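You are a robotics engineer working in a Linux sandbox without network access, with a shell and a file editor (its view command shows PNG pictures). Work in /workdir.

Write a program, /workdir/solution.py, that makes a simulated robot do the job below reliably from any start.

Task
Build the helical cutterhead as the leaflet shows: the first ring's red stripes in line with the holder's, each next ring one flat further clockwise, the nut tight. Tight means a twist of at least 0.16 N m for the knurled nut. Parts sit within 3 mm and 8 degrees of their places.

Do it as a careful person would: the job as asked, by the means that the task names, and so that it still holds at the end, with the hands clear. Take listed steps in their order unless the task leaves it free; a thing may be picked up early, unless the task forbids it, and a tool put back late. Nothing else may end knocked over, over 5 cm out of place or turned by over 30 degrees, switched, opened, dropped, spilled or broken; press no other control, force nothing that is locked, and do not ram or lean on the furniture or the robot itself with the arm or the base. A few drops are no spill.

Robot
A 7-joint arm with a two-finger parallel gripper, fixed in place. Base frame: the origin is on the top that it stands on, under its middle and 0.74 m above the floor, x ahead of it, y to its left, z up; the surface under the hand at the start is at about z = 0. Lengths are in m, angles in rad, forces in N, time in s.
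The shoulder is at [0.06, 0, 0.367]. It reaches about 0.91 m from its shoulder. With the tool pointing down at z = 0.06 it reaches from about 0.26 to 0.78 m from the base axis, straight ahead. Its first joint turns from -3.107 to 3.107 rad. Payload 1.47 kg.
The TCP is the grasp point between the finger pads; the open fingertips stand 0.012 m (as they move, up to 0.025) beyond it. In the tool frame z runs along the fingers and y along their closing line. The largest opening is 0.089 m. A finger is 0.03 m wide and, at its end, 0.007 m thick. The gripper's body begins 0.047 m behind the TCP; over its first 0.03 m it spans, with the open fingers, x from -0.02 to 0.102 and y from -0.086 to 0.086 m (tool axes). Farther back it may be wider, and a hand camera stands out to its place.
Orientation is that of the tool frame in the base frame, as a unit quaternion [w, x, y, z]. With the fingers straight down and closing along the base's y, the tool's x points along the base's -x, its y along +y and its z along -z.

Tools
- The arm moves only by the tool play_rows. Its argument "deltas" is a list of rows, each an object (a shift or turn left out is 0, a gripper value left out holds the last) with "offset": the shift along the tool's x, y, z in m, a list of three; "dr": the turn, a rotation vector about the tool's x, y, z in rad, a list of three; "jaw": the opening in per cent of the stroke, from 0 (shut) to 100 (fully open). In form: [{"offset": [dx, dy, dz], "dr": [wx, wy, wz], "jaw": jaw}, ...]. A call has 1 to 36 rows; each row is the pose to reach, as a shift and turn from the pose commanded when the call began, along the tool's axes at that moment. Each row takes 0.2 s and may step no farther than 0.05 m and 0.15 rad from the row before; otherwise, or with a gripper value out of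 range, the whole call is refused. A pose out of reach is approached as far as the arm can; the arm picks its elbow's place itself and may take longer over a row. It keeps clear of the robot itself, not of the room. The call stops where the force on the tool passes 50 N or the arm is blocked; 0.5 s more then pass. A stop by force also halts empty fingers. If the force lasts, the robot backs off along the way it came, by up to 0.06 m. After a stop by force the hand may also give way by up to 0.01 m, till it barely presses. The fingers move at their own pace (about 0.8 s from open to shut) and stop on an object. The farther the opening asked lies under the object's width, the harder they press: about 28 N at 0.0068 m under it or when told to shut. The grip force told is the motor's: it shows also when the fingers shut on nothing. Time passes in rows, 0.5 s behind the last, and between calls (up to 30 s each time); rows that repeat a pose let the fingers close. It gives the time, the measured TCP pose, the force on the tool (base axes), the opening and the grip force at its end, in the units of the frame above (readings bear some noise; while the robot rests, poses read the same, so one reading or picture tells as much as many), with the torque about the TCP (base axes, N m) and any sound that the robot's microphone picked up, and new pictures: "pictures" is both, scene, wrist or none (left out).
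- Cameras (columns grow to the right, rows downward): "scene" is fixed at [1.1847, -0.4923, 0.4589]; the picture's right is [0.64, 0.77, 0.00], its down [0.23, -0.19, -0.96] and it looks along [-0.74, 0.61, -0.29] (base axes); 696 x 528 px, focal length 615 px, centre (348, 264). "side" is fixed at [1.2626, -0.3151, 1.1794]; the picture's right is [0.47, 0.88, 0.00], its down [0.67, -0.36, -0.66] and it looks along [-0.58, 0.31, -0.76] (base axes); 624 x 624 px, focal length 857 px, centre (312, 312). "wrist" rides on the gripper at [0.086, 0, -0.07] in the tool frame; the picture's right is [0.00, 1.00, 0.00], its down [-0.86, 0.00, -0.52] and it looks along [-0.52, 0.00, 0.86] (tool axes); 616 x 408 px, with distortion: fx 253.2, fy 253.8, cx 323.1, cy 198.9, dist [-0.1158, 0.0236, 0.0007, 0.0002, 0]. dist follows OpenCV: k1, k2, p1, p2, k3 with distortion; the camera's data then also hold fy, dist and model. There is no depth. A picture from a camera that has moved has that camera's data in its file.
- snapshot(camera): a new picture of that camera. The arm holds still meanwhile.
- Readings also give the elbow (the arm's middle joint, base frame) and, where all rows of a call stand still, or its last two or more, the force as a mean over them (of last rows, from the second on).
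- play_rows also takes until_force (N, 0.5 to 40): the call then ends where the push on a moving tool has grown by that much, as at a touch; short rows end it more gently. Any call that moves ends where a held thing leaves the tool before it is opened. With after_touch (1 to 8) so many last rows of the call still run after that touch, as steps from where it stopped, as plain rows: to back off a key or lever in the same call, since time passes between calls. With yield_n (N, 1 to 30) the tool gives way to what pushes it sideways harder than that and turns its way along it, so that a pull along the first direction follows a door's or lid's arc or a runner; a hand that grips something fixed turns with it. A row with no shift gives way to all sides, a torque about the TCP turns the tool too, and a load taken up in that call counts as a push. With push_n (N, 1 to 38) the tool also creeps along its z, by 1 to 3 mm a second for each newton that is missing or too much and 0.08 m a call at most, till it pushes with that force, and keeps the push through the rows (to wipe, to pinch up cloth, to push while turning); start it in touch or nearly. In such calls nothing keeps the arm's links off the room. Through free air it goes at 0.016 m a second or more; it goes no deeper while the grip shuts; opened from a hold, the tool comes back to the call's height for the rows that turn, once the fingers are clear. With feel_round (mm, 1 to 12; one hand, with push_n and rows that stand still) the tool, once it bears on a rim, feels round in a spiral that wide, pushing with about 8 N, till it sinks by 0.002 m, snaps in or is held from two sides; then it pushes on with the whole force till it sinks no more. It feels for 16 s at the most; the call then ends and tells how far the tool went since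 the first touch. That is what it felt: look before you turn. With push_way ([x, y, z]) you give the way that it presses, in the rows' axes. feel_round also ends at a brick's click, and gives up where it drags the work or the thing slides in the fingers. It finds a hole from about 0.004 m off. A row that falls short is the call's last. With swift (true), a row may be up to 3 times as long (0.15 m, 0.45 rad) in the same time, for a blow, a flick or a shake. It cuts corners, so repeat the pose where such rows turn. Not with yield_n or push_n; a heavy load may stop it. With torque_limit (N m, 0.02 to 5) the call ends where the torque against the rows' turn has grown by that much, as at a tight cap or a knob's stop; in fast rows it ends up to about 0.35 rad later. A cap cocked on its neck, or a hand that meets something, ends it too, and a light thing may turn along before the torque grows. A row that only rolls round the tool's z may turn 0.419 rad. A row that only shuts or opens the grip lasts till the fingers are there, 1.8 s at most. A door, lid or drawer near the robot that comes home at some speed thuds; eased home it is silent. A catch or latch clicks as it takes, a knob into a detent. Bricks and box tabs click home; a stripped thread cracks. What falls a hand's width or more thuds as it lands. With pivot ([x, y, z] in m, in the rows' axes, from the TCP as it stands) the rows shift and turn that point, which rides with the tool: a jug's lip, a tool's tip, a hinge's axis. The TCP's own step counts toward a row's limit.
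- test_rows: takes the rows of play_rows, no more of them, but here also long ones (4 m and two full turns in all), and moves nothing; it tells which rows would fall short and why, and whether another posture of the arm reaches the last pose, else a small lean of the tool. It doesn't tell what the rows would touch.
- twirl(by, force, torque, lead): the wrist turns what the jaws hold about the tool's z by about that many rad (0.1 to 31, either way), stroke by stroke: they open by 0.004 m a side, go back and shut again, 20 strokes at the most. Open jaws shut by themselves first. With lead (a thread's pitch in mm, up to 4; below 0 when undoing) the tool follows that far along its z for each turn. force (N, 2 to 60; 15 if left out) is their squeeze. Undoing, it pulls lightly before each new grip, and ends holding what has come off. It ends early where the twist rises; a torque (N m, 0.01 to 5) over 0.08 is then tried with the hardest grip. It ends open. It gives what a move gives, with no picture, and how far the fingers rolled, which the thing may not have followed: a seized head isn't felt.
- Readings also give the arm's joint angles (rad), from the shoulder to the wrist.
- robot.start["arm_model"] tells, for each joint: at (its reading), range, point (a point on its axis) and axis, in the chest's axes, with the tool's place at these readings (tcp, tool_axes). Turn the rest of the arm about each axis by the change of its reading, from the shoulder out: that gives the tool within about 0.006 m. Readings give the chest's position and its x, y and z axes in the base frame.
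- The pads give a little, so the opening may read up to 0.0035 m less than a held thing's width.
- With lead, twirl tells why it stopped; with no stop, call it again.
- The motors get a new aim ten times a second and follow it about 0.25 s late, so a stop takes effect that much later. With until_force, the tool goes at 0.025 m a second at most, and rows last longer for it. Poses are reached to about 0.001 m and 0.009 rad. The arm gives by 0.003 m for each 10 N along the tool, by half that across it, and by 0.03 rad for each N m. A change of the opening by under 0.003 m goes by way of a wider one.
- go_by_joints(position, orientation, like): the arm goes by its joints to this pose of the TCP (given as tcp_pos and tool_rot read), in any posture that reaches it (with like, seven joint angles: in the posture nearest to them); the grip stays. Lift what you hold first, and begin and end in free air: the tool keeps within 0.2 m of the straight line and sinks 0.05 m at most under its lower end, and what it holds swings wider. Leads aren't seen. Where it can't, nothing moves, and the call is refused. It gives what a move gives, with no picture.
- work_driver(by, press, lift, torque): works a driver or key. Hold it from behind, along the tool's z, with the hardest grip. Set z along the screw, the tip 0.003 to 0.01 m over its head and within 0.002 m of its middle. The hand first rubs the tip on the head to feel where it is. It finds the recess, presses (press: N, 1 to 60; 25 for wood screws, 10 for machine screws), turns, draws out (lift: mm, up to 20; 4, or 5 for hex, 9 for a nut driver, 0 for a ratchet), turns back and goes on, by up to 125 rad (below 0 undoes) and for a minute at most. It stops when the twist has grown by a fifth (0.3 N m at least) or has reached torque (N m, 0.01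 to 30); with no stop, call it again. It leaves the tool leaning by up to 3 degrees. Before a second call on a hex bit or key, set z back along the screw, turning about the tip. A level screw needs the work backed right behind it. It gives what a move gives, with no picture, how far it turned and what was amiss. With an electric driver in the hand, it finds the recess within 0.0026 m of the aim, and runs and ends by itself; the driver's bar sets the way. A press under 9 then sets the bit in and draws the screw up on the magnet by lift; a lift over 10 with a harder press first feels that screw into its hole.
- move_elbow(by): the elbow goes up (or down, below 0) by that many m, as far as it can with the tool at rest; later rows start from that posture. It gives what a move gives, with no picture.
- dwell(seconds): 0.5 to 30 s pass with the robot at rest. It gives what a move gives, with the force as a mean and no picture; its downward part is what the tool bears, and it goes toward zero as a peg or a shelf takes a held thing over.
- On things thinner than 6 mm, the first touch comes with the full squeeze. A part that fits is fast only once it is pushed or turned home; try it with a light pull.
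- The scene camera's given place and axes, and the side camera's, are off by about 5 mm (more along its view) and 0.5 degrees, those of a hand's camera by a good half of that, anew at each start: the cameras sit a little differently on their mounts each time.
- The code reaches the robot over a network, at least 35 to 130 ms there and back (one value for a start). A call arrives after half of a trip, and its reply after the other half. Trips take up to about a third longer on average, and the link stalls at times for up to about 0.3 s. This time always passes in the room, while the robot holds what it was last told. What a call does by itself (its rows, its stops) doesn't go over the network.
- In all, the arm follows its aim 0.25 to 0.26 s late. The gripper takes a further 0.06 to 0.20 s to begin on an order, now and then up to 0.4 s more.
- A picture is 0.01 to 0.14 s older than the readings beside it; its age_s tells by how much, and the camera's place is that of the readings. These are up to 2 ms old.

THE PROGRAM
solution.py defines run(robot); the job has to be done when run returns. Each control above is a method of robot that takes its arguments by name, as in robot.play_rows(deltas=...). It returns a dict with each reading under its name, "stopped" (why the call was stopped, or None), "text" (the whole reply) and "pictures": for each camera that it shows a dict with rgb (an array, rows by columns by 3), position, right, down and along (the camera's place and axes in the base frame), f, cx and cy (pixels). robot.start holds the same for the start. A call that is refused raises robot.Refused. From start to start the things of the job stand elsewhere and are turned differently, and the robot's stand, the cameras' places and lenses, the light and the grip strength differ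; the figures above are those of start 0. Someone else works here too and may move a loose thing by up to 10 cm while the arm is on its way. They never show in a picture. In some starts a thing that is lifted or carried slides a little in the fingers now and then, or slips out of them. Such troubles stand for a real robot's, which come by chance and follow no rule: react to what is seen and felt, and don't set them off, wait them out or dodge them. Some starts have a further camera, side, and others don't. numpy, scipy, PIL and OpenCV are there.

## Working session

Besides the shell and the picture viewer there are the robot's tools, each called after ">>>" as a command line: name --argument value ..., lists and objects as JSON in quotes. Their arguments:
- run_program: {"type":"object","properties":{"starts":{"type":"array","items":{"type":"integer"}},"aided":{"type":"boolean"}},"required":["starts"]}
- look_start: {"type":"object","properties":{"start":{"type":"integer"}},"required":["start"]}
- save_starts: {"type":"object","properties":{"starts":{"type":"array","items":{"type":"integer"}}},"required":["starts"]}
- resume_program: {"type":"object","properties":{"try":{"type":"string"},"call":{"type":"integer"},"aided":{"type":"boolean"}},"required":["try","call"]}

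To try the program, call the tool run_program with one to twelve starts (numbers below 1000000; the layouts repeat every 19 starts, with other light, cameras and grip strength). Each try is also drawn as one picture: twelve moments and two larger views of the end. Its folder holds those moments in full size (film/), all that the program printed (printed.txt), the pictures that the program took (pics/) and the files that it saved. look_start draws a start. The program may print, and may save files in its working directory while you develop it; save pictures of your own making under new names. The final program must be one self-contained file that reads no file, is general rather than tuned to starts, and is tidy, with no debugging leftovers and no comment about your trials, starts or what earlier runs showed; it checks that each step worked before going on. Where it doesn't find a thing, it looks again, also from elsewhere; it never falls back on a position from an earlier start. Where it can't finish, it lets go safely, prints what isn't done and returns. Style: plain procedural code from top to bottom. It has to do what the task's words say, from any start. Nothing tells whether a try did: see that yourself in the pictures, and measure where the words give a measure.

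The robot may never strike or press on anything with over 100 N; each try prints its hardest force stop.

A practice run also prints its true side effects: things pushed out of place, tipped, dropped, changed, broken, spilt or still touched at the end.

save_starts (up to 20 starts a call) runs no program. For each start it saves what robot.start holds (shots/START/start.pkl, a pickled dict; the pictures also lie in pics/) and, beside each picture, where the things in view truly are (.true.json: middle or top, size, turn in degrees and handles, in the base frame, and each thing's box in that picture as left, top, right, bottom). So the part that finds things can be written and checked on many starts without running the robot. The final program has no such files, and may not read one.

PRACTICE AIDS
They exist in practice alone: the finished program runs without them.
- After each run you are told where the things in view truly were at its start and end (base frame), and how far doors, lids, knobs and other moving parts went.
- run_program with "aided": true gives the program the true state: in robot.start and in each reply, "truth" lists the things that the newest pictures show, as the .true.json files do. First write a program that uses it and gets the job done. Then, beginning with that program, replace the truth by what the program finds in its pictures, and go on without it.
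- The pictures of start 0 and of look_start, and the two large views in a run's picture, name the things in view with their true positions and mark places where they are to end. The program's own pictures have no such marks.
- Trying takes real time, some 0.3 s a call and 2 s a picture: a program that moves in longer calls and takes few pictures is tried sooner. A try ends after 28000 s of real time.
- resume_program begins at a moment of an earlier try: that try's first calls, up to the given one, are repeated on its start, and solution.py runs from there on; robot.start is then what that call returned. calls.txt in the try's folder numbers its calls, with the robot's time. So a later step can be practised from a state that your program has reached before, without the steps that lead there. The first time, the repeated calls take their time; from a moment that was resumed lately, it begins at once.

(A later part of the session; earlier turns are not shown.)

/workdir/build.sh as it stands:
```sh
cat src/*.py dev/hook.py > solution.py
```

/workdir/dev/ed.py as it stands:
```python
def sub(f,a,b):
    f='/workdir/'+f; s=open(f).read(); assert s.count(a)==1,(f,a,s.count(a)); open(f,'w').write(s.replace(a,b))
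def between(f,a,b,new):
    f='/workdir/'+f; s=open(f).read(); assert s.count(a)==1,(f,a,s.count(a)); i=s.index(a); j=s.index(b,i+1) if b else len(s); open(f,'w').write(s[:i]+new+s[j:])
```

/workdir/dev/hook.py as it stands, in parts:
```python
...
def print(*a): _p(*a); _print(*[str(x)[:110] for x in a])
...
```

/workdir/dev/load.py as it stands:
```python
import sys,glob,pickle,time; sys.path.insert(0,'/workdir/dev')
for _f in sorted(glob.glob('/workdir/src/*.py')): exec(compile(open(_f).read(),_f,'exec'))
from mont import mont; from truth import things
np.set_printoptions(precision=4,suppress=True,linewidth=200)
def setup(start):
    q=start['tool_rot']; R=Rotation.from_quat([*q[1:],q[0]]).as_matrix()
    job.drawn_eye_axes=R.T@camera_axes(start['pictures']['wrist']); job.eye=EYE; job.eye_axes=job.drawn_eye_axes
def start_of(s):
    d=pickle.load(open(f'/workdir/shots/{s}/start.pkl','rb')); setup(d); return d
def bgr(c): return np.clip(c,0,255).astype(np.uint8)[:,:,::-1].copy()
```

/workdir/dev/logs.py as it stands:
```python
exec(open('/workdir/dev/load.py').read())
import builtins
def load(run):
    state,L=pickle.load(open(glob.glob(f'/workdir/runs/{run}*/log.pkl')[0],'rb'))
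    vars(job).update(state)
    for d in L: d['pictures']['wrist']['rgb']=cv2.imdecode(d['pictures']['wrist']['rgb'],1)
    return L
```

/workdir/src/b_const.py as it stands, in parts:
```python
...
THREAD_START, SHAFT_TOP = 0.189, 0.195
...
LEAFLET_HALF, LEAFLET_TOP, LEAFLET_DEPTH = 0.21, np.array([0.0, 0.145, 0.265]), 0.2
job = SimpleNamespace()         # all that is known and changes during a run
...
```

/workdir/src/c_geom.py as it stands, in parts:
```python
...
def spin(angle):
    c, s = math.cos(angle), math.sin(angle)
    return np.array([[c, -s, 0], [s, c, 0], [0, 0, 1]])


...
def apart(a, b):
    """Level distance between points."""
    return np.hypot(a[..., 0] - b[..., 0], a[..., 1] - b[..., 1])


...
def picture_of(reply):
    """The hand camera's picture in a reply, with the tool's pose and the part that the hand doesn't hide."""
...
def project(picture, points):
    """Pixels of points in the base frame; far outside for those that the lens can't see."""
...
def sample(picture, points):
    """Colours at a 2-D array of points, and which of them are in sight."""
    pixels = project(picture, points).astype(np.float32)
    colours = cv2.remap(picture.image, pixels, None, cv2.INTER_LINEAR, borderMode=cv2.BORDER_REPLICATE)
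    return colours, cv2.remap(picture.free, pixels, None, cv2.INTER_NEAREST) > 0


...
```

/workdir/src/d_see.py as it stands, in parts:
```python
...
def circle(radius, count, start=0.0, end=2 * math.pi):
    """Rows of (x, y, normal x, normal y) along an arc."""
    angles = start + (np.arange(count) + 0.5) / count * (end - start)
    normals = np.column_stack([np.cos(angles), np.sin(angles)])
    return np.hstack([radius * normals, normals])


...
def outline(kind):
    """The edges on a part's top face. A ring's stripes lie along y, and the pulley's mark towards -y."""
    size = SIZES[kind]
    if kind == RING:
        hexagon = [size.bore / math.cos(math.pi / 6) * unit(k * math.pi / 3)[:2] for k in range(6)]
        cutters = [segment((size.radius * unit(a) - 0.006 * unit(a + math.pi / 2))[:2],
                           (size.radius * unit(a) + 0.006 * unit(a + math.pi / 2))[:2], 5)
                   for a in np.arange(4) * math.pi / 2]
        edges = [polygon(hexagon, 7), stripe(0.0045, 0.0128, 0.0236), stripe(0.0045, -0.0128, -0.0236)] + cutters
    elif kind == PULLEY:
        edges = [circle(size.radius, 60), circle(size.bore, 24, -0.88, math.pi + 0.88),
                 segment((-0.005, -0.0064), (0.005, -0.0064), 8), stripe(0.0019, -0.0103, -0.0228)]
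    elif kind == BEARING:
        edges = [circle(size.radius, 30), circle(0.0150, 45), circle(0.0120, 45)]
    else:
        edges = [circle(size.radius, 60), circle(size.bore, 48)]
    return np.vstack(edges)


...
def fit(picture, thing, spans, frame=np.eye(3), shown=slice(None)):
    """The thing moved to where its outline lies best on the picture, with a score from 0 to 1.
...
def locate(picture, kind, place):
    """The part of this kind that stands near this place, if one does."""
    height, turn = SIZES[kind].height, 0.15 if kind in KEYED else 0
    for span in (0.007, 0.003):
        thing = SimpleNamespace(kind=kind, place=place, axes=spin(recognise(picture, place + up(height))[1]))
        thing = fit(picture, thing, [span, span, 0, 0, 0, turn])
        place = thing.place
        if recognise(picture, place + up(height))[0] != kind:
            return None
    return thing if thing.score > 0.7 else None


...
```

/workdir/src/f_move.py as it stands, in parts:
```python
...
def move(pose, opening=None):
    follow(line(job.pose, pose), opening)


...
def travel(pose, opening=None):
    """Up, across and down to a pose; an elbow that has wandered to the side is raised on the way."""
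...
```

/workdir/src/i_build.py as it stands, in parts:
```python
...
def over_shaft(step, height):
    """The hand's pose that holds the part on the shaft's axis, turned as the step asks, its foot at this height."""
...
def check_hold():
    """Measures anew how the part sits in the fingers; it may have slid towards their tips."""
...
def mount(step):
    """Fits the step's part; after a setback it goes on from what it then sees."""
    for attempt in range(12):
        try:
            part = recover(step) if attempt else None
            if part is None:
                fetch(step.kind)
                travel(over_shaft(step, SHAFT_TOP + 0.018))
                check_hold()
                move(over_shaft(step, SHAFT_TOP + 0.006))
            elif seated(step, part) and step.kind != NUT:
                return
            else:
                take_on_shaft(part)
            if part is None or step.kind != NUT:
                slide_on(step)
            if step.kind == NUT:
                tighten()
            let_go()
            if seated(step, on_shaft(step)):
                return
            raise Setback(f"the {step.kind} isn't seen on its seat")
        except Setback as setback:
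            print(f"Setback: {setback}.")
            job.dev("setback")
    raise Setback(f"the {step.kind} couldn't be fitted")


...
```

View /workdir/view/show.png

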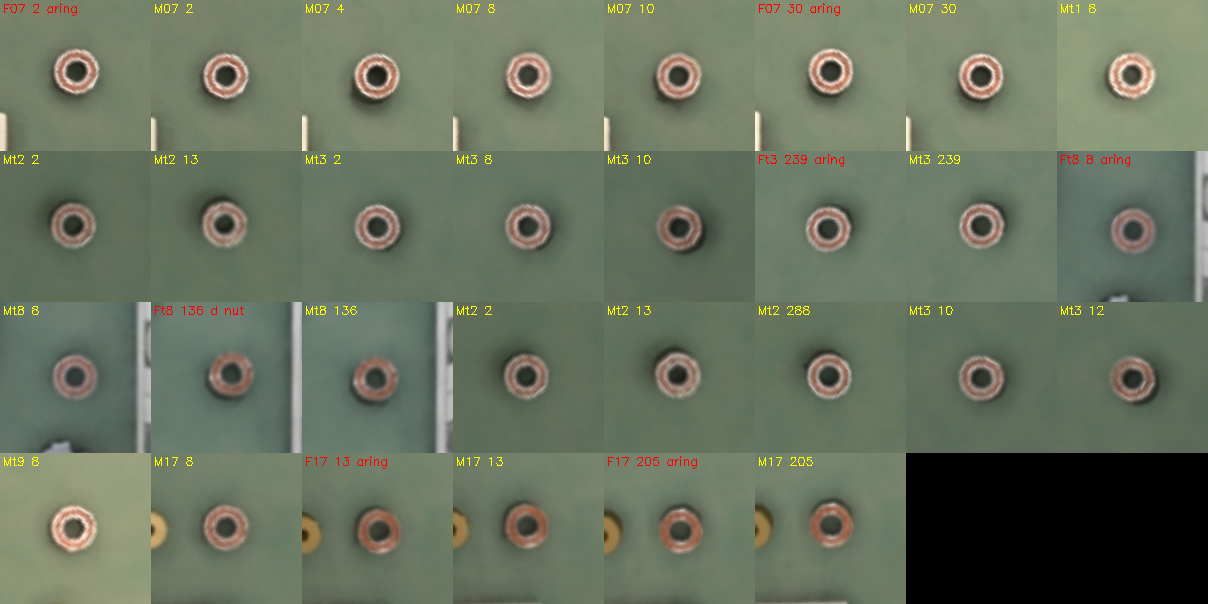

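```bash
cd /workdir; cat > dev/t12.py <<'E'
exec(open('/workdir/dev/logs.py').read())
# close-view errors from perturbed starts
rng=np.random.default_rng(0); R={}
for run in sys.argv[2:]:
    L=load(run)
    for d in L:
        for tag,th in d['tags']:
            if th is None or sys.argv[1] not in th.kind or tag not in ('pre','grip') or 'truth' not in d: continue
            T=[x for x in d['truth'] if x['name']==th.kind and apart(np.array(x['centre']),th.place)<0.004]
            if not T: continue
            p=picture_of(d); c=np.array([*T[0]['centre'][:2],job.holder[2]])
            for k in range(3):
                g=c+[*rng.uniform(-.002,.002,2),0]
                s=locate(p,th.kind,g) if tag=='pre' else fit(p,SimpleNamespace(kind=th.kind,place=g,axes=th.axes),[.004,.004,0,0,0,0])
                R.setdefault((th.kind,tag),[]).append([*((s.place-c)@p.tool)[:2]*1000,s.score] if s else [9,9,0])
for k,v in R.items(): v=np.array(v); print(k,len(v),'mean',v.mean(0).round(2),'sd',v.std(0).round(2),'max',np.abs(v[:,:2]).max(0).round(1),'min score %.2f'%v[:,2].min())
E
R="007 010_start1 010_start2 010_start3 010_start8 013_start2 013_start3 013_start9 013_start17"
python3 dev/t12.py "" $R
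python3 - <<'E'
exec(open('dev/ed.py').read())
sub('src/d_see.py','''[circle(size.radius, 30), circle(0.0150, 45), circle(0.0120, 45)]''','''[circle(size.radius, 45), circle(0.0150, 30), circle(0.0120, 30), circle(size.bore, 45)]''')
E
python3 dev/t12.py ball $R; python3 dev/t11.py $R | tail
```

```text
('cutter ring', 'pre') 237 mean [-0.02  0.03  0.99] sd [0.39 0.36 0.01] max [0.8 0.8] min score 0.89
('cutter ring', 'grip') 234 mean [-0.28 -0.05  0.94] sd [0.46 0.28 0.04] max [1.3 0.7] min score 0.84
('end collar', 'pre') 27 mean [ 0.24 -0.03  0.91] sd [0.55 0.39 0.01] max [1.4 0.7] min score 0.89
('end collar', 'grip') 27 mean [-0.01  0.11  0.86] sd [0.66 0.46 0.04] max [1.4 0.9] min score 0.79
('ball bearing', 'pre') 27 mean [0.16 0.11 0.99] sd [0.21 0.32 0.01] max [0.5 0.7] min score 0.98
('ball bearing', 'grip') 27 mean [0.29 0.23 0.95] sd [0.18 0.27 0.01] max [0.6 0.8] min score 0.93
('bearing housing', 'pre') 24 mean [-0.61  0.19  0.9 ] sd [0.28 0.39 0.01] max [0.9 0.7] min score 0.89
('bearing housing', 'grip') 24 mean [-0.6   0.22  0.88] sd [0.1  0.25 0.02] max [0.7 0.7] min score 0.86
('drive pulley', 'pre') 36 mean [-0.31 -0.17  0.95] sd [0.34 0.23 0.05] max [0.9 0.6] min score 0.78
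('drive pulley', 'grip') 36 mean [-0.53 -0.18  0.9 ] sd [0.45 0.31 0.07] max [1.3 0.7] min score 0.71
('knurled nut', 'pre') 27 mean [-0.18  0.17  0.97] sd [0.41 0.14 0.01] max [0.8 0.4] min score 0.94
('knurled nut', 'grip') 27 mean [-0.47  0.08  0.91] sd [0.66 0.3  0.03] max [1.4 0.7] min score 0.86
('ball bearing', 'pre') 27 mean [0.17 0.08 0.98] sd [0.22 0.3  0.01] max [0.5 0.6] min score 0.97
('ball bearing', 'grip') 27 mean [0.16 0.21 0.95] sd [0.18 0.24 0.02] max [0.5 0.6] min score 0.92
pictures 228 visible 779 missed 0 false 0 err [0.0006 0.0016] score [0.8462 0.8701 0.9159] 0.61 s/pic
```

```bash
cd /workdir; sed -i 's/return thing if thing.score > 0.7 else None/return thing if thing.score > 0.65 else None/' src/d_see.py; python3 - <<'E'
exec(open('/workdir/dev/logs.py').read())
np.set_printoptions(precision=1)
for run in ('013_start3','013_start2','013_start9'):
    L=load(run); T=job.track; print(run)
    for d in L:
        if any(t=='held' for t,_ in d['tags']):
            print(d['n'], ' '.join('%s'%(r[1:4]*1000) for r in T if d['n']<=r[0]<=d['n']+4 and r[0]!=d['n']+2))
E
grep -h press runs/013_start{3,2,9}/dev.txt | cut -c1-70 | paste - - | head -30
```

```text
013_start3
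46 [-1.1 -1.8  3.3] [-1.5 -1.4  2.7] [-0.1  0.4 -0.2] [-0.2  0.4 -0.2]
69 [ 2.3 -0.8 -0.8] [ 1.6 -0.5 -0.3] [0.  0.7 0.6] [0.3 0.9 0.2]
103 [-1.2 -1.6 -1.7] [ 0.4 -1.7  0.1] [0.2 0.4 0. ] [0.3 0.2 0.2]
126 [-2.  -1.6 -0.9] [-0.9 -0.8 -1.4] [-0.1 -0.2 -0.2]
172 [-0.1 -1.7  1.8] [-0.   0.1  2.3] [ 0.2  0.1 -0.1]
219 [-0.5  0.5 -0.6] [ 0.2  2.3 -0.3] [ 0.3  0.  -1.2] [ 0.9 -0.3 -0.3]
259 [-1.  -1.9 -1.6] [-0.9 -1.2 -0.3] [0.1 0.3 0.8]
282 [ 1.3 -1.8  2.4] [ 0.4 -0.4  2.5] [ 0.3 -0.7  0.2]
307 [0.4 2.4 1.6] [-0.1  2.1  0.5] [-0.1 -0.4  2.3]
330 [ 1.5 -0.1  3.1] [ 1.8 -1.1  2.1] [ 0.8 -0.3  1.7]
379 [-0.6  2.   1.8] [-0.5  1.8  1.2] [ 0.2 -0.4  1.7]
409 [-1.8  1.1 -0.7] [-0.6  1.4 -1.2] [-0.2  0.   1.5]
013_start2
42 [ 1.1 -0.   0.5] [ 0.5 -0.1  0.2] [-0.   0.4  0.6] [-1.   0.3  0.6]
64 [-0.4 -0.8 -0.2] [-0.6 -0.1  0.5] [ 0.5  0.4 -0.1] [0.5 0.3 0.1]
85 [ 2.4  0.7 -0.3] [2.1 0.1 0.5] [-0.   0.   0.3] [-0.5  0.  -0.5]
106 [ 0.5 -1.5 -0.5] [ 0.4 -0.9 -0.1] [-0.3  0.   0.1] [-0.3  0.1  0.2]
161 [-0.2  0.4  0.2] [ 0.2 -0.2  0.4] [0.  0.3 1.6] [-0.2  0.2  1.4]
216 [-0.3 -0.6  0.6] [-0.4 -0.8 -0.1] [ 0.1  0.2 -0.5] [ 0.1  0.1 -0.4]
256 [ 0.2 -0.3  0.1] [ 1.   0.3 -0.1] [ 0.3 -0.1 -0.4] [ 1.  -0.2  0.2]
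277 [ 0.1 -0.9 -0.5] [-0.7  0.1 -0.9] [1.  0.4 2. ]
306 [-0.7  0.3  0.7] [-0.1  0.7  0.8] [-0.1  0.1  2.1]
333 [ 0.8  0.7 -0.3] [0.2 0.6 0.6] [ 0.4 -0.4  2.5]
357 [-0.8  1.2 -2. ] [-0.5  1.4 -1.8] [ 0.1 -0.1  1.8]
399 [0.2 0.6 1.7] [0.3 0.4 0. ] [0.4 0.4 0.2]
013_start9
44 [-0.2  0.2 -0.4] [0.1 0.5 0. ] [ 0.1 -0.9  0.2] [ 0.2 -0.8  0.5]
65 [-0.8  0.5 -1.3] [-0.6 -0.2 -0.1] [-0.2 -0.3  0. ] [-0.2 -0.3  0.1]
88 [ 0.3 -2.3 -0.5] [ 0.1 -0.8 -0.3] [ 0.2 -0.4 -0.5] [ 0.2  0.6 -0.1]
109 [-1.5 -2.1  2.2] [-1.1 -1.8  1.4] [-0.5  0.1  0.3] [-0.4  0.2  0.4]
131 [ 0.3 -0.9  0.4] [ 0.7 -0.5  0.3] [-0.2 -0.4 -0.5] [ 0.1 -0.2  0.1]
172 [-1.6 -0.5  0.6] [-1.2 -0.8  0.2] [ 0.   0.4 -0.6] [ 0.  -1.1 -0.5]
211 [ 0.9 -0.1  0.5] [ 1. -0.  1.] [-0.1 -0.  -0.2] [-0.1  0.1 -0.1]
232 [ 0.1  0.1 -1.7] [ 0.3 -0.6 -1.2] [ 0.2 -0.3  1.7]
255 [-0.4 -1.1  0. ] [-1.6 -1.6 -0.7] [0.1 0.2 1.8]
278 [-0.5 -1.4  2. ] [ 0.3 -1.1  2.4] [0.5 0.3 2.8]
306 [ 2.1  1.7 -1.3] [ 1.6  1.6 -1.6] [0.1 0.7 2.1]
364 [-1.7  0.8  0.2] [-0.8  1.1  0.4] [-0.2 -0.4  1.5]
[131 222s] press -0.0006 push [-0.1 -0.   0. ] F [-0.7  0.1 -1.1] w 0.	[177 291s] press 0.0009 push [-1.3  0.1 -0.7] F [-1.7  0.9 -2.9] w 0.0
[264 427s] press 0.0008 push [-0.3  0.2 -0.8] F [ 0.6  0.6 -1. ] w 0.0	[287 460s] press 0.0159 push [-2.8  1.6  1.5] F [-1.7  2.2 -0.9] w 0.0
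[312 495s] press 0.0023 push [-0.4  0.7  2.9] F [0.  0.1 2.2] w 0.0349	[335 527s] press 0.0088 push [0.4 0.3 0.5] F [-0.7 -1.  -1.6] w 0.0516
[339 532s] press 0.0027 push [-1.3  1.3  7.2] F [-1.6  1.2  6.5] w 0.0	[384 602s] press 0.0017 push [-2.5  2.2  4.4] F [-3.3  3.3  3.3] w 0.0
[388 606s] press 0.0019 push [-3.2  2.   7.4] F [-3.1  1.7  7.1] w 0.0	[414 644s] press 0.0015 push [-0.4  1.   3.4] F [-0.2  1.8  3.1] w 0.0
[282 464s] press 0.0020 push [ 2.4 -0.2  3.6] F [3.  0.7 1.8] w 0.0435	[311 505s] press 0.0020 push [ 2.7 -0.1  2.1] F [2.1 0.1 2.5] w 0.0350
[338 543s] press 0.0025 push [-0.   1.2  4. ] F [0.  0.2 3.6] w 0.0516	[362 580s] press 0.0018 push [ 2.6 -0.7  3.1] F [2.5 0.  1.7] w 0.0496
[404 638s] press 0.0018 push [ 0.6 -0.8  0.5] F [ 0.2 -1.   0.6] w 0.0	[408 642s] press 0.0018 push [-1.   2.6  3.5] F [-0.9  1.9  2.9] w 0.0
[237 396s] press 0.0017 push [-0.8 -0.1  1.1] F [-0.6 -0.1 -0.5] w 0.0	[260 428s] press 0.0018 push [-0.6 -1.   2.9] F [-0.6 -0.4  2.3] w 0.0
[283 461s] press 0.0026 push [-2.4 -0.9  5.8] F [-2.4 -0.4  3.5] w 0.0	[287 465s] press 0.0024 push [-1.4 -0.2  5.1] F [-1.  -1.4  4.1] w 0.0
[311 500s] press 0.0021 push [ 0.3 -0.2  3.8] F [ 0.7 -0.2  4.1] w 0.0	
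```

```bash
cd /workdir; python3 - <<'E'
exec(open('dev/ed.py').read())
sub('src/i_build.py','''                travel(over_shaft(step, SHAFT_TOP + 0.018))
                check_hold()
                move(over_shaft(step, SHAFT_TOP + 0.006))
''','''                travel(over_shaft(step, SHAFT_TOP + 0.02))
                check_hold()
                move(over_shaft(step, SHAFT_TOP + 0.016))
''')
E
sh build.sh
```

```text
(no output)
```

>>> run_program --starts '[4,5,6,7,10,11]' --aided true

```text
start 4: the program ran to its end; ended at 726 s after 353 calls; force stops 0; side effects: none; picture: runs/014_start4/film.png
truly, at the start (base frame, m): cutter ring middle [0.403, -0.016, 0.008], turned -25.0 degrees; cutter ring middle [0.315, 0.02, 0.008], turned 75.0 degrees; cutter ring middle [0.195, 0.097, 0.008], turned 157.0 degrees; cutter ring middle [0.727, 0.155, 0.008], turned -147.0 degrees; cutter ring middle [0.353, 0.101, 0.008], turned 5.0 degrees; cutter ring middle [0.266, 0.19, 0.008], turned 154.0 degrees; cutter ring middle [0.411, 0.261, 0.008], turned 143.0 degrees; end collar middle [0.822, 0.256, 0.005], turned -90.0 degrees; ball bearing middle [0.687, 0.08, 0.005], turned -61.0 degrees; bearing housing middle [0.616, 0.234, 0.007], turned 44.0 degrees; drive pulley middle [0.611, 0.003, 0.012], turned 119.0 degrees; knurled nut middle [0.75, 0.05, 0.007], turned -129.0 degrees; leaflet middle [0.53, 0.419, 0.133], turned 0.0 degrees
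truly, at the end (base frame, m): cutter ring middle [0.53, 0.14, 0.083], turned 0.0 degrees; cutter ring middle [0.53, 0.14, 0.098], turned 120.0 degrees; cutter ring middle [0.53, 0.14, 0.128], turned -180.0 degrees; cutter ring middle [0.53, 0.14, 0.068], turned -120.0 degrees; cutter ring middle [0.53, 0.14, 0.053], turned -60.0 degrees; cutter ring middle [0.53, 0.14, 0.113], turned 60.0 degrees; cutter ring middle [0.53, 0.14, 0.038], turned 180.0 degrees; end collar middle [0.53, 0.14, 0.14], turned -80.0 degrees; ball bearing middle [0.53, 0.14, 0.15], turned -54.0 degrees; bearing housing middle [0.53, 0.141, 0.152], turned 41.0 degrees; drive pulley middle [0.53, 0.14, 0.167], turned 0.0 degrees; knurled nut middle [0.53, 0.14, 0.186], turned -113.0 degrees; leaflet middle [0.53, 0.419, 0.133], turned 0.0 degrees
Setback: the cutter ring isn't where it was seen.
The cutterhead is built.
real 551 s, cpu 26 s, robot 726 s, calls 353

start 5: the program ran to its end; ended at 816 s after 399 calls; force stops 0; side effects: none; picture: runs/014_start5/film.png
truly, at the start (base frame, m): cutter ring middle [0.432, 0.053, 0.008], turned -83.0 degrees; cutter ring middle [0.289, 0.139, 0.008], turned 37.0 degrees; cutter ring middle [0.168, 0.158, 0.008], turned 146.0 degrees; cutter ring middle [0.387, 0.338, 0.008], turned -86.0 degrees; cutter ring middle [0.357, 0.246, 0.008], turned 21.0 degrees; cutter ring middle [0.052, 0.305, 0.008], turned -29.0 degrees; cutter ring middle [0.282, 0.337, 0.008], turned 144.0 degrees; end collar middle [0.707, 0.126, 0.005], turned 163.0 degrees; ball bearing middle [0.386, 0.149, 0.005], turned -85.0 degrees; bearing housing middle [0.679, 0.219, 0.007], turned -132.0 degrees; drive pulley middle [0.742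, 0.395, 0.012], turned 126.0 degrees; knurled nut middle [0.808, 0.147, 0.007], turned 172.0 degrees
truly, at the end (base frame, m): cutter ring middle [0.48, 0.24, 0.068], turned -120.0 degrees; cutter ring middle [0.48, 0.24, 0.083], turned 0.0 degrees; cutter ring middle [0.48, 0.24, 0.128], turned 180.0 degrees; cutter ring middle [0.48, 0.24, 0.053], turned -60.0 degrees; cutter ring middle [0.48, 0.24, 0.038], turned 0.0 degrees; cutter ring middle [0.48, 0.24, 0.113], turned -120.0 degrees; cutter ring middle [0.48, 0.24, 0.098], turned 120.0 degrees; end collar middle [0.48, 0.24, 0.14], turned -177.0 degrees; ball bearing middle [0.48, 0.24, 0.15], turned -56.0 degrees; bearing housing middle [0.481, 0.24, 0.152], turned -120.0 degrees; drive pulley middle [0.48, 0.24, 0.167], turned 0.0 degrees; knurled nut middle [0.48, 0.24, 0.186], turned -169.0 degrees; leaflet middle [0.476, 0.501, 0.133], turned -2.0 degrees
Setback: stopped in row 13: the held thing left the tool; the commanded pose is now the measured one.
The cutterhead is built.
real 711 s, cpu 26 s, robot 816 s, calls 399

start 6: the program ran to its end; ended at 755 s after 393 calls; force stops 0; side effects: none; picture: runs/014_start6/film.png
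truly, at the start (base frame, m): cutter ring middle [0.397, 0.039, 0.008], turned 153.0 degrees; cutter ring middle [0.274, 0.095, 0.008], turned 99.0 degrees; cutter ring middle [0.223, 0.011, 0.008], turned 146.0 degrees; cutter ring middle [0.382, 0.138, 0.008], turned -75.0 degrees; cutter ring middle [0.281, 0.189, 0.008], turned 32.0 degrees; cutter ring middle [0.179, 0.205, 0.008], turned -172.0 degrees; cutter ring middle [0.273, 0.288, 0.008], turned 154.0 degrees; end collar middle [0.688, 0.071, 0.005], turned -88.0 degrees; ball bearing middle [0.371, 0.265, 0.005], turned 90.0 degrees; bearing housing middle [0.605, 0.119, 0.007], turned -8.0 degrees; drive pulley middle [0.732, 0.328, 0.012], turned 105.0 degrees; knurled nut middle [0.602, 0.227, 0.007], turned 28.0 degrees
truly, at the end (base frame, m): cutter ring middle [0.48, 0.19, 0.038], turned 180.0 degrees; cutter ring middle [0.48, 0.19, 0.068], turned 60.0 degrees; cutter ring middle [0.48, 0.19, 0.128], turned 180.0 degrees; cutter ring middle [0.48, 0.19, 0.098], turned -59.0 degrees; cutter ring middle [0.48, 0.19, 0.053], turned -60.0 degrees; cutter ring middle [0.48, 0.19, 0.113], turned -120.0 degrees; cutter ring middle [0.48, 0.19, 0.083], turned -180.0 degrees; end collar middle [0.48, 0.19, 0.14], turned -73.0 degrees; ball bearing middle [0.48, 0.19, 0.15], turned 85.0 degrees; bearing housing middle [0.48, 0.191, 0.152], turned 7.0 degrees; drive pulley middle [0.48, 0.19, 0.167], turned 0.0 degrees; knurled nut middle [0.48, 0.19, 0.186], turned 32.0 degrees; leaflet middle [0.441, 0.452, 0.133], turned -4.0 degrees
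Setback: the cutter ring isn't where it was seen.
The cutterhead is built.
real 581 s, cpu 28 s, robot 755 s, calls 393

start 7: the program ran to its end; ended at 721 s after 355 calls; force stops 0; side effects: none; picture: runs/014_start7/film.png
truly, at the start (base frame, m): cutter ring middle [0.589, 0.165, 0.008], turned 73.0 degrees; cutter ring middle [0.369, 0.06, 0.008], turned 63.0 degrees; cutter ring middle [0.166, 0.199, 0.008], turned 123.0 degrees; cutter ring middle [0.344, 0.236, 0.008], turned -95.0 degrees; cutter ring middle [0.284, 0.122, 0.008], turned -12.0 degrees; cutter ring middle [0.144, 0.329, 0.008], turned -93.0 degrees; cutter ring middle [0.244, 0.284, 0.008], turned 179.0 degrees; end collar middle [0.713, 0.125, 0.005], turned -36.0 degrees; ball bearing middle [0.455, 0.067, 0.005], turned 105.0 degrees; bearing housing middle [0.653, 0.333, 0.007], turned -45.0 degrees; drive pulley middle [0.764, 0.331, 0.012], turned -163.0 degrees; knurled nut middle [0.54, 0.359, 0.007], turned 29.0 degrees; leaflet middle [0.493, 0.511, 0.133], turned 2.0 degrees
truly, at the end (base frame, m): cutter ring middle [0.48, 0.24, 0.038], turned 180.0 degrees; cutter ring middle [0.48, 0.24, 0.068], turned 60.0 degrees; cutter ring middle [0.48, 0.24, 0.128], turned -180.0 degrees; cutter ring middle [0.48, 0.24, 0.053], turned 120.0 degrees; cutter ring middle [0.48, 0.24, 0.083], turned 0.0 degrees; cutter ring middle [0.48, 0.24, 0.113], turned -120.0 degrees; cutter ring middle [0.48, 0.24, 0.098], turned 120.0 degrees; end collar middle [0.48, 0.24, 0.14], turned -16.0 degrees; ball bearing middle [0.48, 0.24, 0.15], turned 125.0 degrees; bearing housing middle [0.48, 0.24, 0.152], turned -45.0 degrees; drive pulley middle [0.48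, 0.24, 0.167], turned 1.0 degrees; knurled nut middle [0.48, 0.24, 0.186], turned 114.0 degrees; leaflet middle [0.493, 0.511, 0.133], turned 2.0 degrees
The cutterhead is built.
real 594 s, cpu 25 s, robot 721 s, calls 355

start 10: the program ran to its end; ended at 731 s after 348 calls; force stops 0; side effects: none; picture: runs/014_start10/film.png
truly, at the start (base frame, m): cutter ring middle [0.351, 0.202, 0.008], turned 63.0 degrees; cutter ring middle [0.261, 0.263, 0.008], turned 79.0 degrees; cutter ring middle [0.164, 0.223, 0.008], turned 117.0 degrees; cutter ring middle [0.365, 0.344, 0.008], turned 4.0 degrees; cutter ring middle [0.288, 0.35, 0.008], turned -18.0 degrees; cutter ring middle [0.118, 0.347, 0.008], turned 20.0 degrees; cutter ring middle [0.354, 0.445, 0.008], turned 90.0 degrees; end collar middle [0.643, 0.371, 0.005], turned 117.0 degrees; ball bearing middle [0.7, 0.259, 0.005], turned -28.0 degrees; bearing housing middle [0.665, 0.112, 0.007], turned 107.0 degrees; drive pulley middle [0.57, 0.188, 0.012], turned -91.0 degrees; knurled nut middle [0.496, 0.224, 0.007], turned -121.0 degrees
truly, at the end (base frame, m): cutter ring middle [0.48, 0.34, 0.068], turned 60.0 degrees; cutter ring middle [0.48, 0.34, 0.098], turned 120.0 degrees; cutter ring middle [0.48, 0.34, 0.128], turned 179.0 degrees; cutter ring middle [0.48, 0.34, 0.038], turned 180.0 degrees; cutter ring middle [0.48, 0.34, 0.083], turned 0.0 degrees; cutter ring middle [0.48, 0.34, 0.113], turned -120.0 degrees; cutter ring middle [0.48, 0.34, 0.053], turned -60.0 degrees; end collar middle [0.48, 0.34, 0.14], turned 132.0 degrees; ball bearing middle [0.48, 0.34, 0.15], turned -9.0 degrees; bearing housing middle [0.48, 0.34, 0.152], turned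 130.0 degrees; drive pulley middle [0.48, 0.34, 0.167], turned 0.0 degrees; knurled nut middle [0.48, 0.34, 0.186], turned -113.0 degrees; leaflet middle [0.355, 0.602, 0.133], turned 5.0 degrees
Setback: the cutter ring isn't where it was seen.
Setback: stopped in row 9: the held thing left the tool; the commanded pose is now the measured one.
The cutterhead is built.
real 562 s, cpu 28 s, robot 731 s, calls 348

start 11: the program ran to its end; ended at 691 s after 331 calls; force stops 0; side effects: none; picture: runs/014_start11/film.png
truly, at the start (base frame, m): cutter ring middle [0.407, 0.113, 0.008], turned 177.0 degrees; cutter ring middle [0.396, -0.045, 0.008], turned 1.0 degrees; cutter ring middle [0.223, 0.083, 0.008], turned 137.0 degrees; cutter ring middle [0.581, 0.271, 0.008], turned 22.0 degrees; cutter ring middle [0.321, 0.06, 0.008], turned -19.0 degrees; cutter ring middle [0.244, 0.219, 0.008], turned -134.0 degrees; cutter ring middle [0.35, 0.213, 0.008], turned -64.0 degrees; end collar middle [0.706, 0.009, 0.005], turned -20.0 degrees; ball bearing middle [0.729, 0.173, 0.005], turned -105.0 degrees; bearing housing middle [0.576, 0.043, 0.007], turned 166.0 degrees; drive pulley middle [0.779, -0.099, 0.012], turned 19.0 degrees; knurled nut middle [0.684, 0.09, 0.007], turned 5.0 degrees
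truly, at the end (base frame, m): cutter ring middle [0.53, 0.14, 0.038], turned -180.0 degrees; cutter ring middle [0.53, 0.14, 0.098], turned -59.0 degrees; cutter ring middle [0.53, 0.14, 0.128], turned -179.0 degrees; cutter ring middle [0.53, 0.14, 0.053], turned 120.0 degrees; cutter ring middle [0.53, 0.14, 0.083], turned 0.0 degrees; cutter ring middle [0.53, 0.14, 0.113], turned 61.0 degrees; cutter ring middle [0.53, 0.14, 0.068], turned -120.0 degrees; end collar middle [0.53, 0.14, 0.14], turned -4.0 degrees; ball bearing middle [0.53, 0.14, 0.15], turned -99.0 degrees; bearing housing middle [0.53, 0.141, 0.152], turned 122.0 degrees; drive pulley middle [0.53, 0.14, 0.167], turned 1.0 degrees; knurled nut middle [0.53, 0.14, 0.186], turned 12.0 degrees; leaflet middle [0.514, 0.421, 0.133], turned 1.0 degrees
The cutterhead is built.
real 521 s, cpu 24 s, robot 691 s, calls 331
```

```bash
cd /workdir; ls view | head -50; python3 - <<'E'
exec(open('/workdir/dev/logs.py').read())
best=[]
slope=LEAFLET_TOP/np.linalg.norm(LEAFLET_TOP)
for run in ('014_start4','014_start7','014_start10','013_start9','014_start11','007'):
    L=load(run); R=spin(job.leaflet_yaw)
    for d in L:
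        p=picture_of(d)
        for name,(x0,x1) in (('a',(-0.21,0.0)),('b',(0.0,0.21))):
            u,v=np.meshgrid(np.arange(x0,x1,0.0003),np.arange(0.10,0,-0.0003))
            P=job.leaflet+(u[...,None]*[1,0,0]+v[...,None]*slope)@R.T
            q=P[::40,::40]; px=project(p,q); seen=sample(p,q)[1]
            if seen.mean()>0.93:
                a=np.linalg.norm(np.diff(px,axis=0),axis=-1).mean()*np.linalg.norm(np.diff(px,axis=1),axis=-1).mean()
                best.append((name,a,run,d['n'],bgr(sample(p,P)[0])))
    best=sorted([b for b in best if b[0]=='a'],key=lambda b:-b[1])[:2]+sorted([b for b in best if b[0]=='b'],key=lambda b:-b[1])[:2]
print([b[:4] for b in best])
cv2.imwrite('view/show.png',np.vstack([np.hstack([best[0][4],best[2][4]]),np.hstack([best[1][4],best[3][4]])]))
E
```

```text
a.png
b.png
scene_a.png
scene_b.png
show.png
show_a.png
top_a.png
top_b.png
wrist_a.png
wrist_b.png
[('a', np.float64(187.3734268435928), '014_start7', 22), ('a', np.float64(139.64224704554823), '014_start4', 22), ('b', np.float64(134.31051047963211), '014_start7', 90), ('b', np.float64(125.39066577710369), '014_start4', 160)]
```

View /workdir/view/show.png

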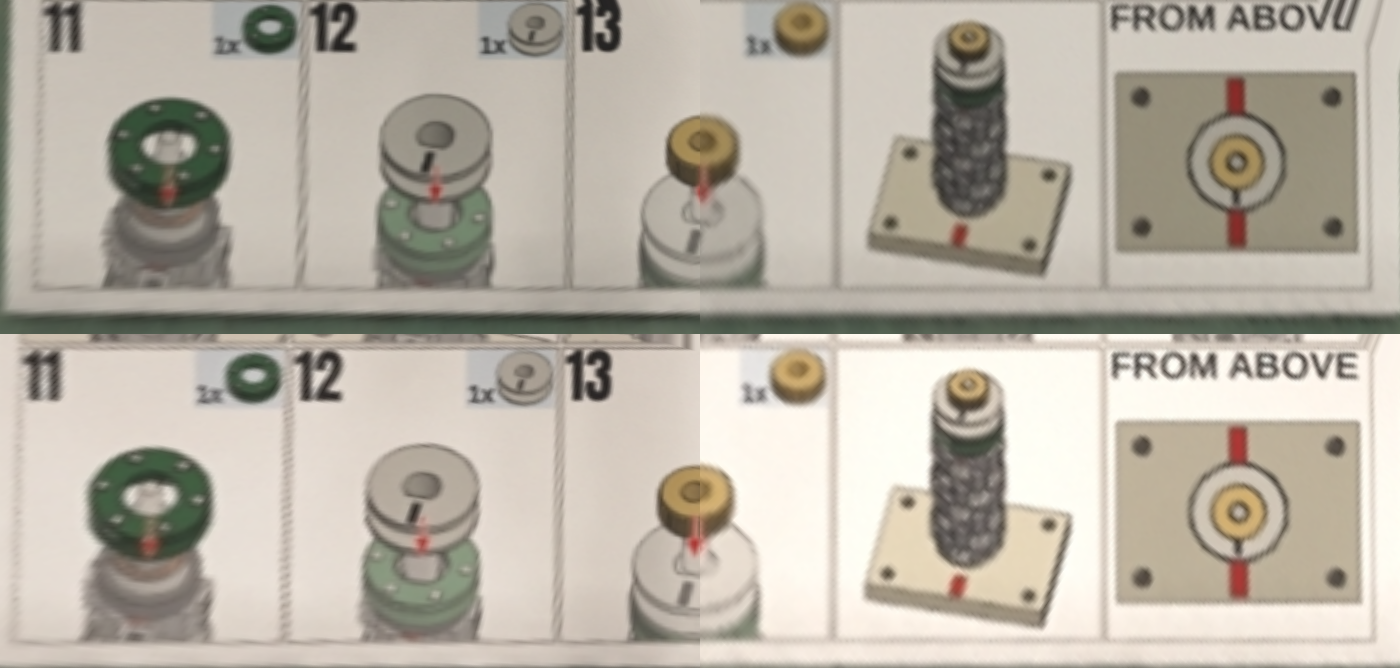

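```bash
cd /workdir && wc -l src/*.py dev/hook.py && cat src/a_head.py src/b_const.py src/c_geom.py
```

```text
   17 src/a_head.py
   44 src/b_const.py
  133 src/c_geom.py
  174 src/d_see.py
   91 src/e_room.py
  207 src/f_move.py
   95 src/g_start.py
  172 src/h_pick.py
  174 src/i_build.py
   58 dev/hook.py
 1165 total
"""Builds the helical cutterhead: seven rings, collar, bearing, housing, pulley, nut.

Everything is found with the hand camera. A pose of the hand is the array
(x, y, z, heading, lean): the TCP, the direction in which the camera stands out,
and the swing of the fingers towards that side, about their closing line.
A thing's place is the middle of its foot.
"""
import itertools
import math
from collections import namedtuple
from types import SimpleNamespace

import cv2
import numpy as np
from scipy import ndimage
from scipy.optimize import least_squares
from scipy.spatial.transform import Rotation

# The robot.
SHOULDER = np.array([0.06, 0.0, 0.367])
ARM_REACH = 0.646               # from the shoulder to the wrist
STROKE = 0.0889
EYE = np.array([0.086, 0.0, -0.07])
TRAVEL = 0.32                   # the TCP's height on its ways, over shaft and leaflet

# The parts. A part is gripped with the fingertips this far (lift) over its foot.
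RING, COLLAR, BEARING = "cutter ring", "end collar", "ball bearing"
HOUSING, PULLEY, NUT = "bearing housing", "drive pulley", "knurled nut"
KEYED = (RING, PULLEY)          # their turn matters
Size = namedtuple("Size", "radius height bore lift")
SIZES = {
    RING: Size(0.0260, 0.0150, 0.0115, 0.002),
    COLLAR: Size(0.0218, 0.0100, 0.0092, 0.001),
    BEARING: Size(0.0173, 0.0100, 0.0088, 0.001),
    HOUSING: Size(0.0260, 0.0125, 0.0120, 0.001),
    PULLEY: Size(0.0250, 0.0240, 0.0083, 0.005),
    NUT: Size(0.0147, 0.0130, 0.0053, 0.001),
}

# The leaflet's steps: the part, the height of its seat, and its turn against the holder.
Step = namedtuple("Step", "kind seat turn")
STEPS = [Step(RING, 0.030 + 0.015 * k, -k * math.pi / 3) for k in range(7)] + [
    Step(COLLAR, 0.135, None), Step(BEARING, 0.145, None), Step(HOUSING, 0.145, None),
    Step(PULLEY, 0.155, 0.0), Step(NUT, 0.179, None)]

# The holder, in its own frame: x along the plate, y along its stripes, towards the leaflet.
PLATE = np.array([0.064, 0.047, 0.016])
SCREWS = np.array([[x, y, 0.016] for x in (-0.052, 0.052) for y in (-0.035, 0.035)])
STRIPES = np.array([[0.0, y, 0.0167] for y in (-0.036, 0.036)])
THREAD_START, SHAFT_TOP = 0.189, 0.195
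PALM_CLEAR, OVERLOOK = 0.150, 0.240     # the TCP's heights on the shaft's axis: the lowest, and for a look
NUT_TWIST = 0.25

# The leaflet, from the middle of its lower edge: half its width, the place of its upper edge, its depth.
LEAFLET_HALF, LEAFLET_TOP, LEAFLET_DEPTH = 0.21, np.array([0.0, 0.145, 0.265]), 0.2

job = SimpleNamespace()         # all that is known and changes during a run


class Setback(Exception):
    """A step didn't go as it should."""


# ---------------------------------------------------------------- geometry

def wrap(angle, period=2 * math.pi):
    return (angle + period / 2) % period - period / 2


def unit(angle):
    return np.array([math.cos(angle), math.sin(angle), 0.0])


def up(height):
    return np.array([0.0, 0.0, height])


def spin(angle):
    c, s = math.cos(angle), math.sin(angle)
    return np.array([[c, -s, 0], [s, c, 0], [0, 0, 1]])


def turned(vector):
    return Rotation.from_rotvec(vector).as_matrix()


def yaw_of(axes):
    return math.atan2(axes[1, 0], axes[0, 0])


def apart(a, b):
    """Level distance between points."""
    return np.hypot(a[..., 0] - b[..., 0], a[..., 1] - b[..., 1])


def bearing_of(point):
    return math.atan2(point[1] - SHOULDER[1], point[0] - SHOULDER[0])


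def corners(low, high):
    return np.array(list(itertools.product(*zip(low, high))))


def hand_axes(pose):
    return spin(pose[3]) @ np.diag([1.0, -1.0, -1.0]) @ turned([0.0, pose[4], 0.0])


def hand_pose(point, heading, lean=0.0):
    """The heading is kept within half a turn of the arm's bearing, as the last joint is."""
    bearing = bearing_of(point)
    return np.array([*point, bearing + wrap(heading - bearing), lean])


def raised(pose, height):
    return pose + [0.0, 0.0, height, 0.0, 0.0]


def fingertip(opening):
    """How far the fingertips stand beyond the TCP; the fingers swing on links."""
    return math.sqrt(0.055 ** 2 - (opening / 2 - 0.009) ** 2) - 0.030


def finger_boxes(opening):
    """Boxes round the tip, the pad and the links of each finger, in the tool frame."""
    half, tip = opening / 2, fingertip(opening)
    one = [((-0.015, half, tip - 0.012), (0.015, half + 0.008, tip)),
           ((-0.015, half, tip - 0.040), (0.015, half + 0.015, tip - 0.012)),
           ((-0.020, half, -0.077), (0.020, half + 0.042, tip - 0.040))]
    return [np.array(box) * [1, side, 1] for side in (-1, 1) for box in one]


# ---------------------------------------------------------------- pictures

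def picture_of(reply):
    """The hand camera's picture in a reply, with the tool's pose and the part that the hand doesn't hide."""
    shot = reply["pictures"]["wrist"]
    picture = SimpleNamespace(image=shot["rgb"].astype(np.float32), lens=shot, tcp=np.array(reply["tcp_pos"]),
                              tool=camera_axes(shot) @ job.drawn_eye_axes.T)
    picture.free = np.ones(picture.image.shape[:2], np.uint8)
    for box in finger_boxes(reply["grip_width"]) + [((-0.04, -0.09, -0.06), (0.026, 0.09, -0.047))]:
        pixels = project(picture, picture.tcp + corners(*box) @ picture.tool.T)
        cv2.fillConvexPoly(picture.free, cv2.convexHull(pixels.astype(np.int32)), 0)
    picture.free = cv2.erode(picture.free, np.ones((17, 17)), borderValue=0)
    return picture


def camera_axes(shot):
    return Rotation.from_matrix(np.column_stack([shot["right"], shot["down"], shot["along"]])).as_matrix()


def camera_place(picture):
    return picture.tcp + picture.tool @ job.eye


def project(picture, points):
    """Pixels of points in the base frame; far outside for those that the lens can't see."""
    local = (points - camera_place(picture)) @ (picture.tool @ job.eye_axes)
    depth = np.maximum(local[..., 2], 1e-3)
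    x, y = local[..., 0] / depth, local[..., 1] / depth
    lens = picture.lens
    k1, k2, p1, p2, k3 = lens.get("dist", np.zeros(5))
    rr = np.minimum(x * x + y * y, 4.0)
    gain = 1 + rr * (k1 + rr * (k2 + rr * k3))
    u = x * gain + 2 * p1 * x * y + p2 * (rr + 2 * x * x)
    v = y * gain + 2 * p2 * x * y + p1 * (rr + 2 * y * y)
    return np.clip(np.stack([u * lens["f"] + lens["cx"], v * lens.get("fy", lens["f"]) + lens["cy"]], -1), -1e4, 1e4)


def sample(picture, points):
    """Colours at a 2-D array of points, and which of them are in sight."""
    pixels = project(picture, points).astype(np.float32)
    colours = cv2.remap(picture.image, pixels, None, cv2.INTER_LINEAR, borderMode=cv2.BORDER_REPLICATE)
    return colours, cv2.remap(picture.free, pixels, None, cv2.INTER_NEAREST) > 0


def level_grid(centre, height, half, cell):
    """A level square of points; columns run along x and rows along y."""
    steps = np.arange(-round(half / cell), round(half / cell) + 1) * cell
    x, y = np.meshgrid(centre[0] + steps, centre[1] + steps)
    return np.dstack([x, y, np.full_like(x, height)])


def brightness(colours):
    return np.log(colours.mean(axis=-1) + 8)


def tint(colours):
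    """Two colour values that shadows leave alone: towards green, and from blue towards red."""
    red, green, blue = np.moveaxis(np.log(colours + 6), -1, 0)
    return np.stack([green - (red + blue) / 2, (red - blue) / 2], axis=-1)


def redness(colours):
    return np.log(colours[..., 0] + 6) - np.log(colours[..., 1] + 6)
```

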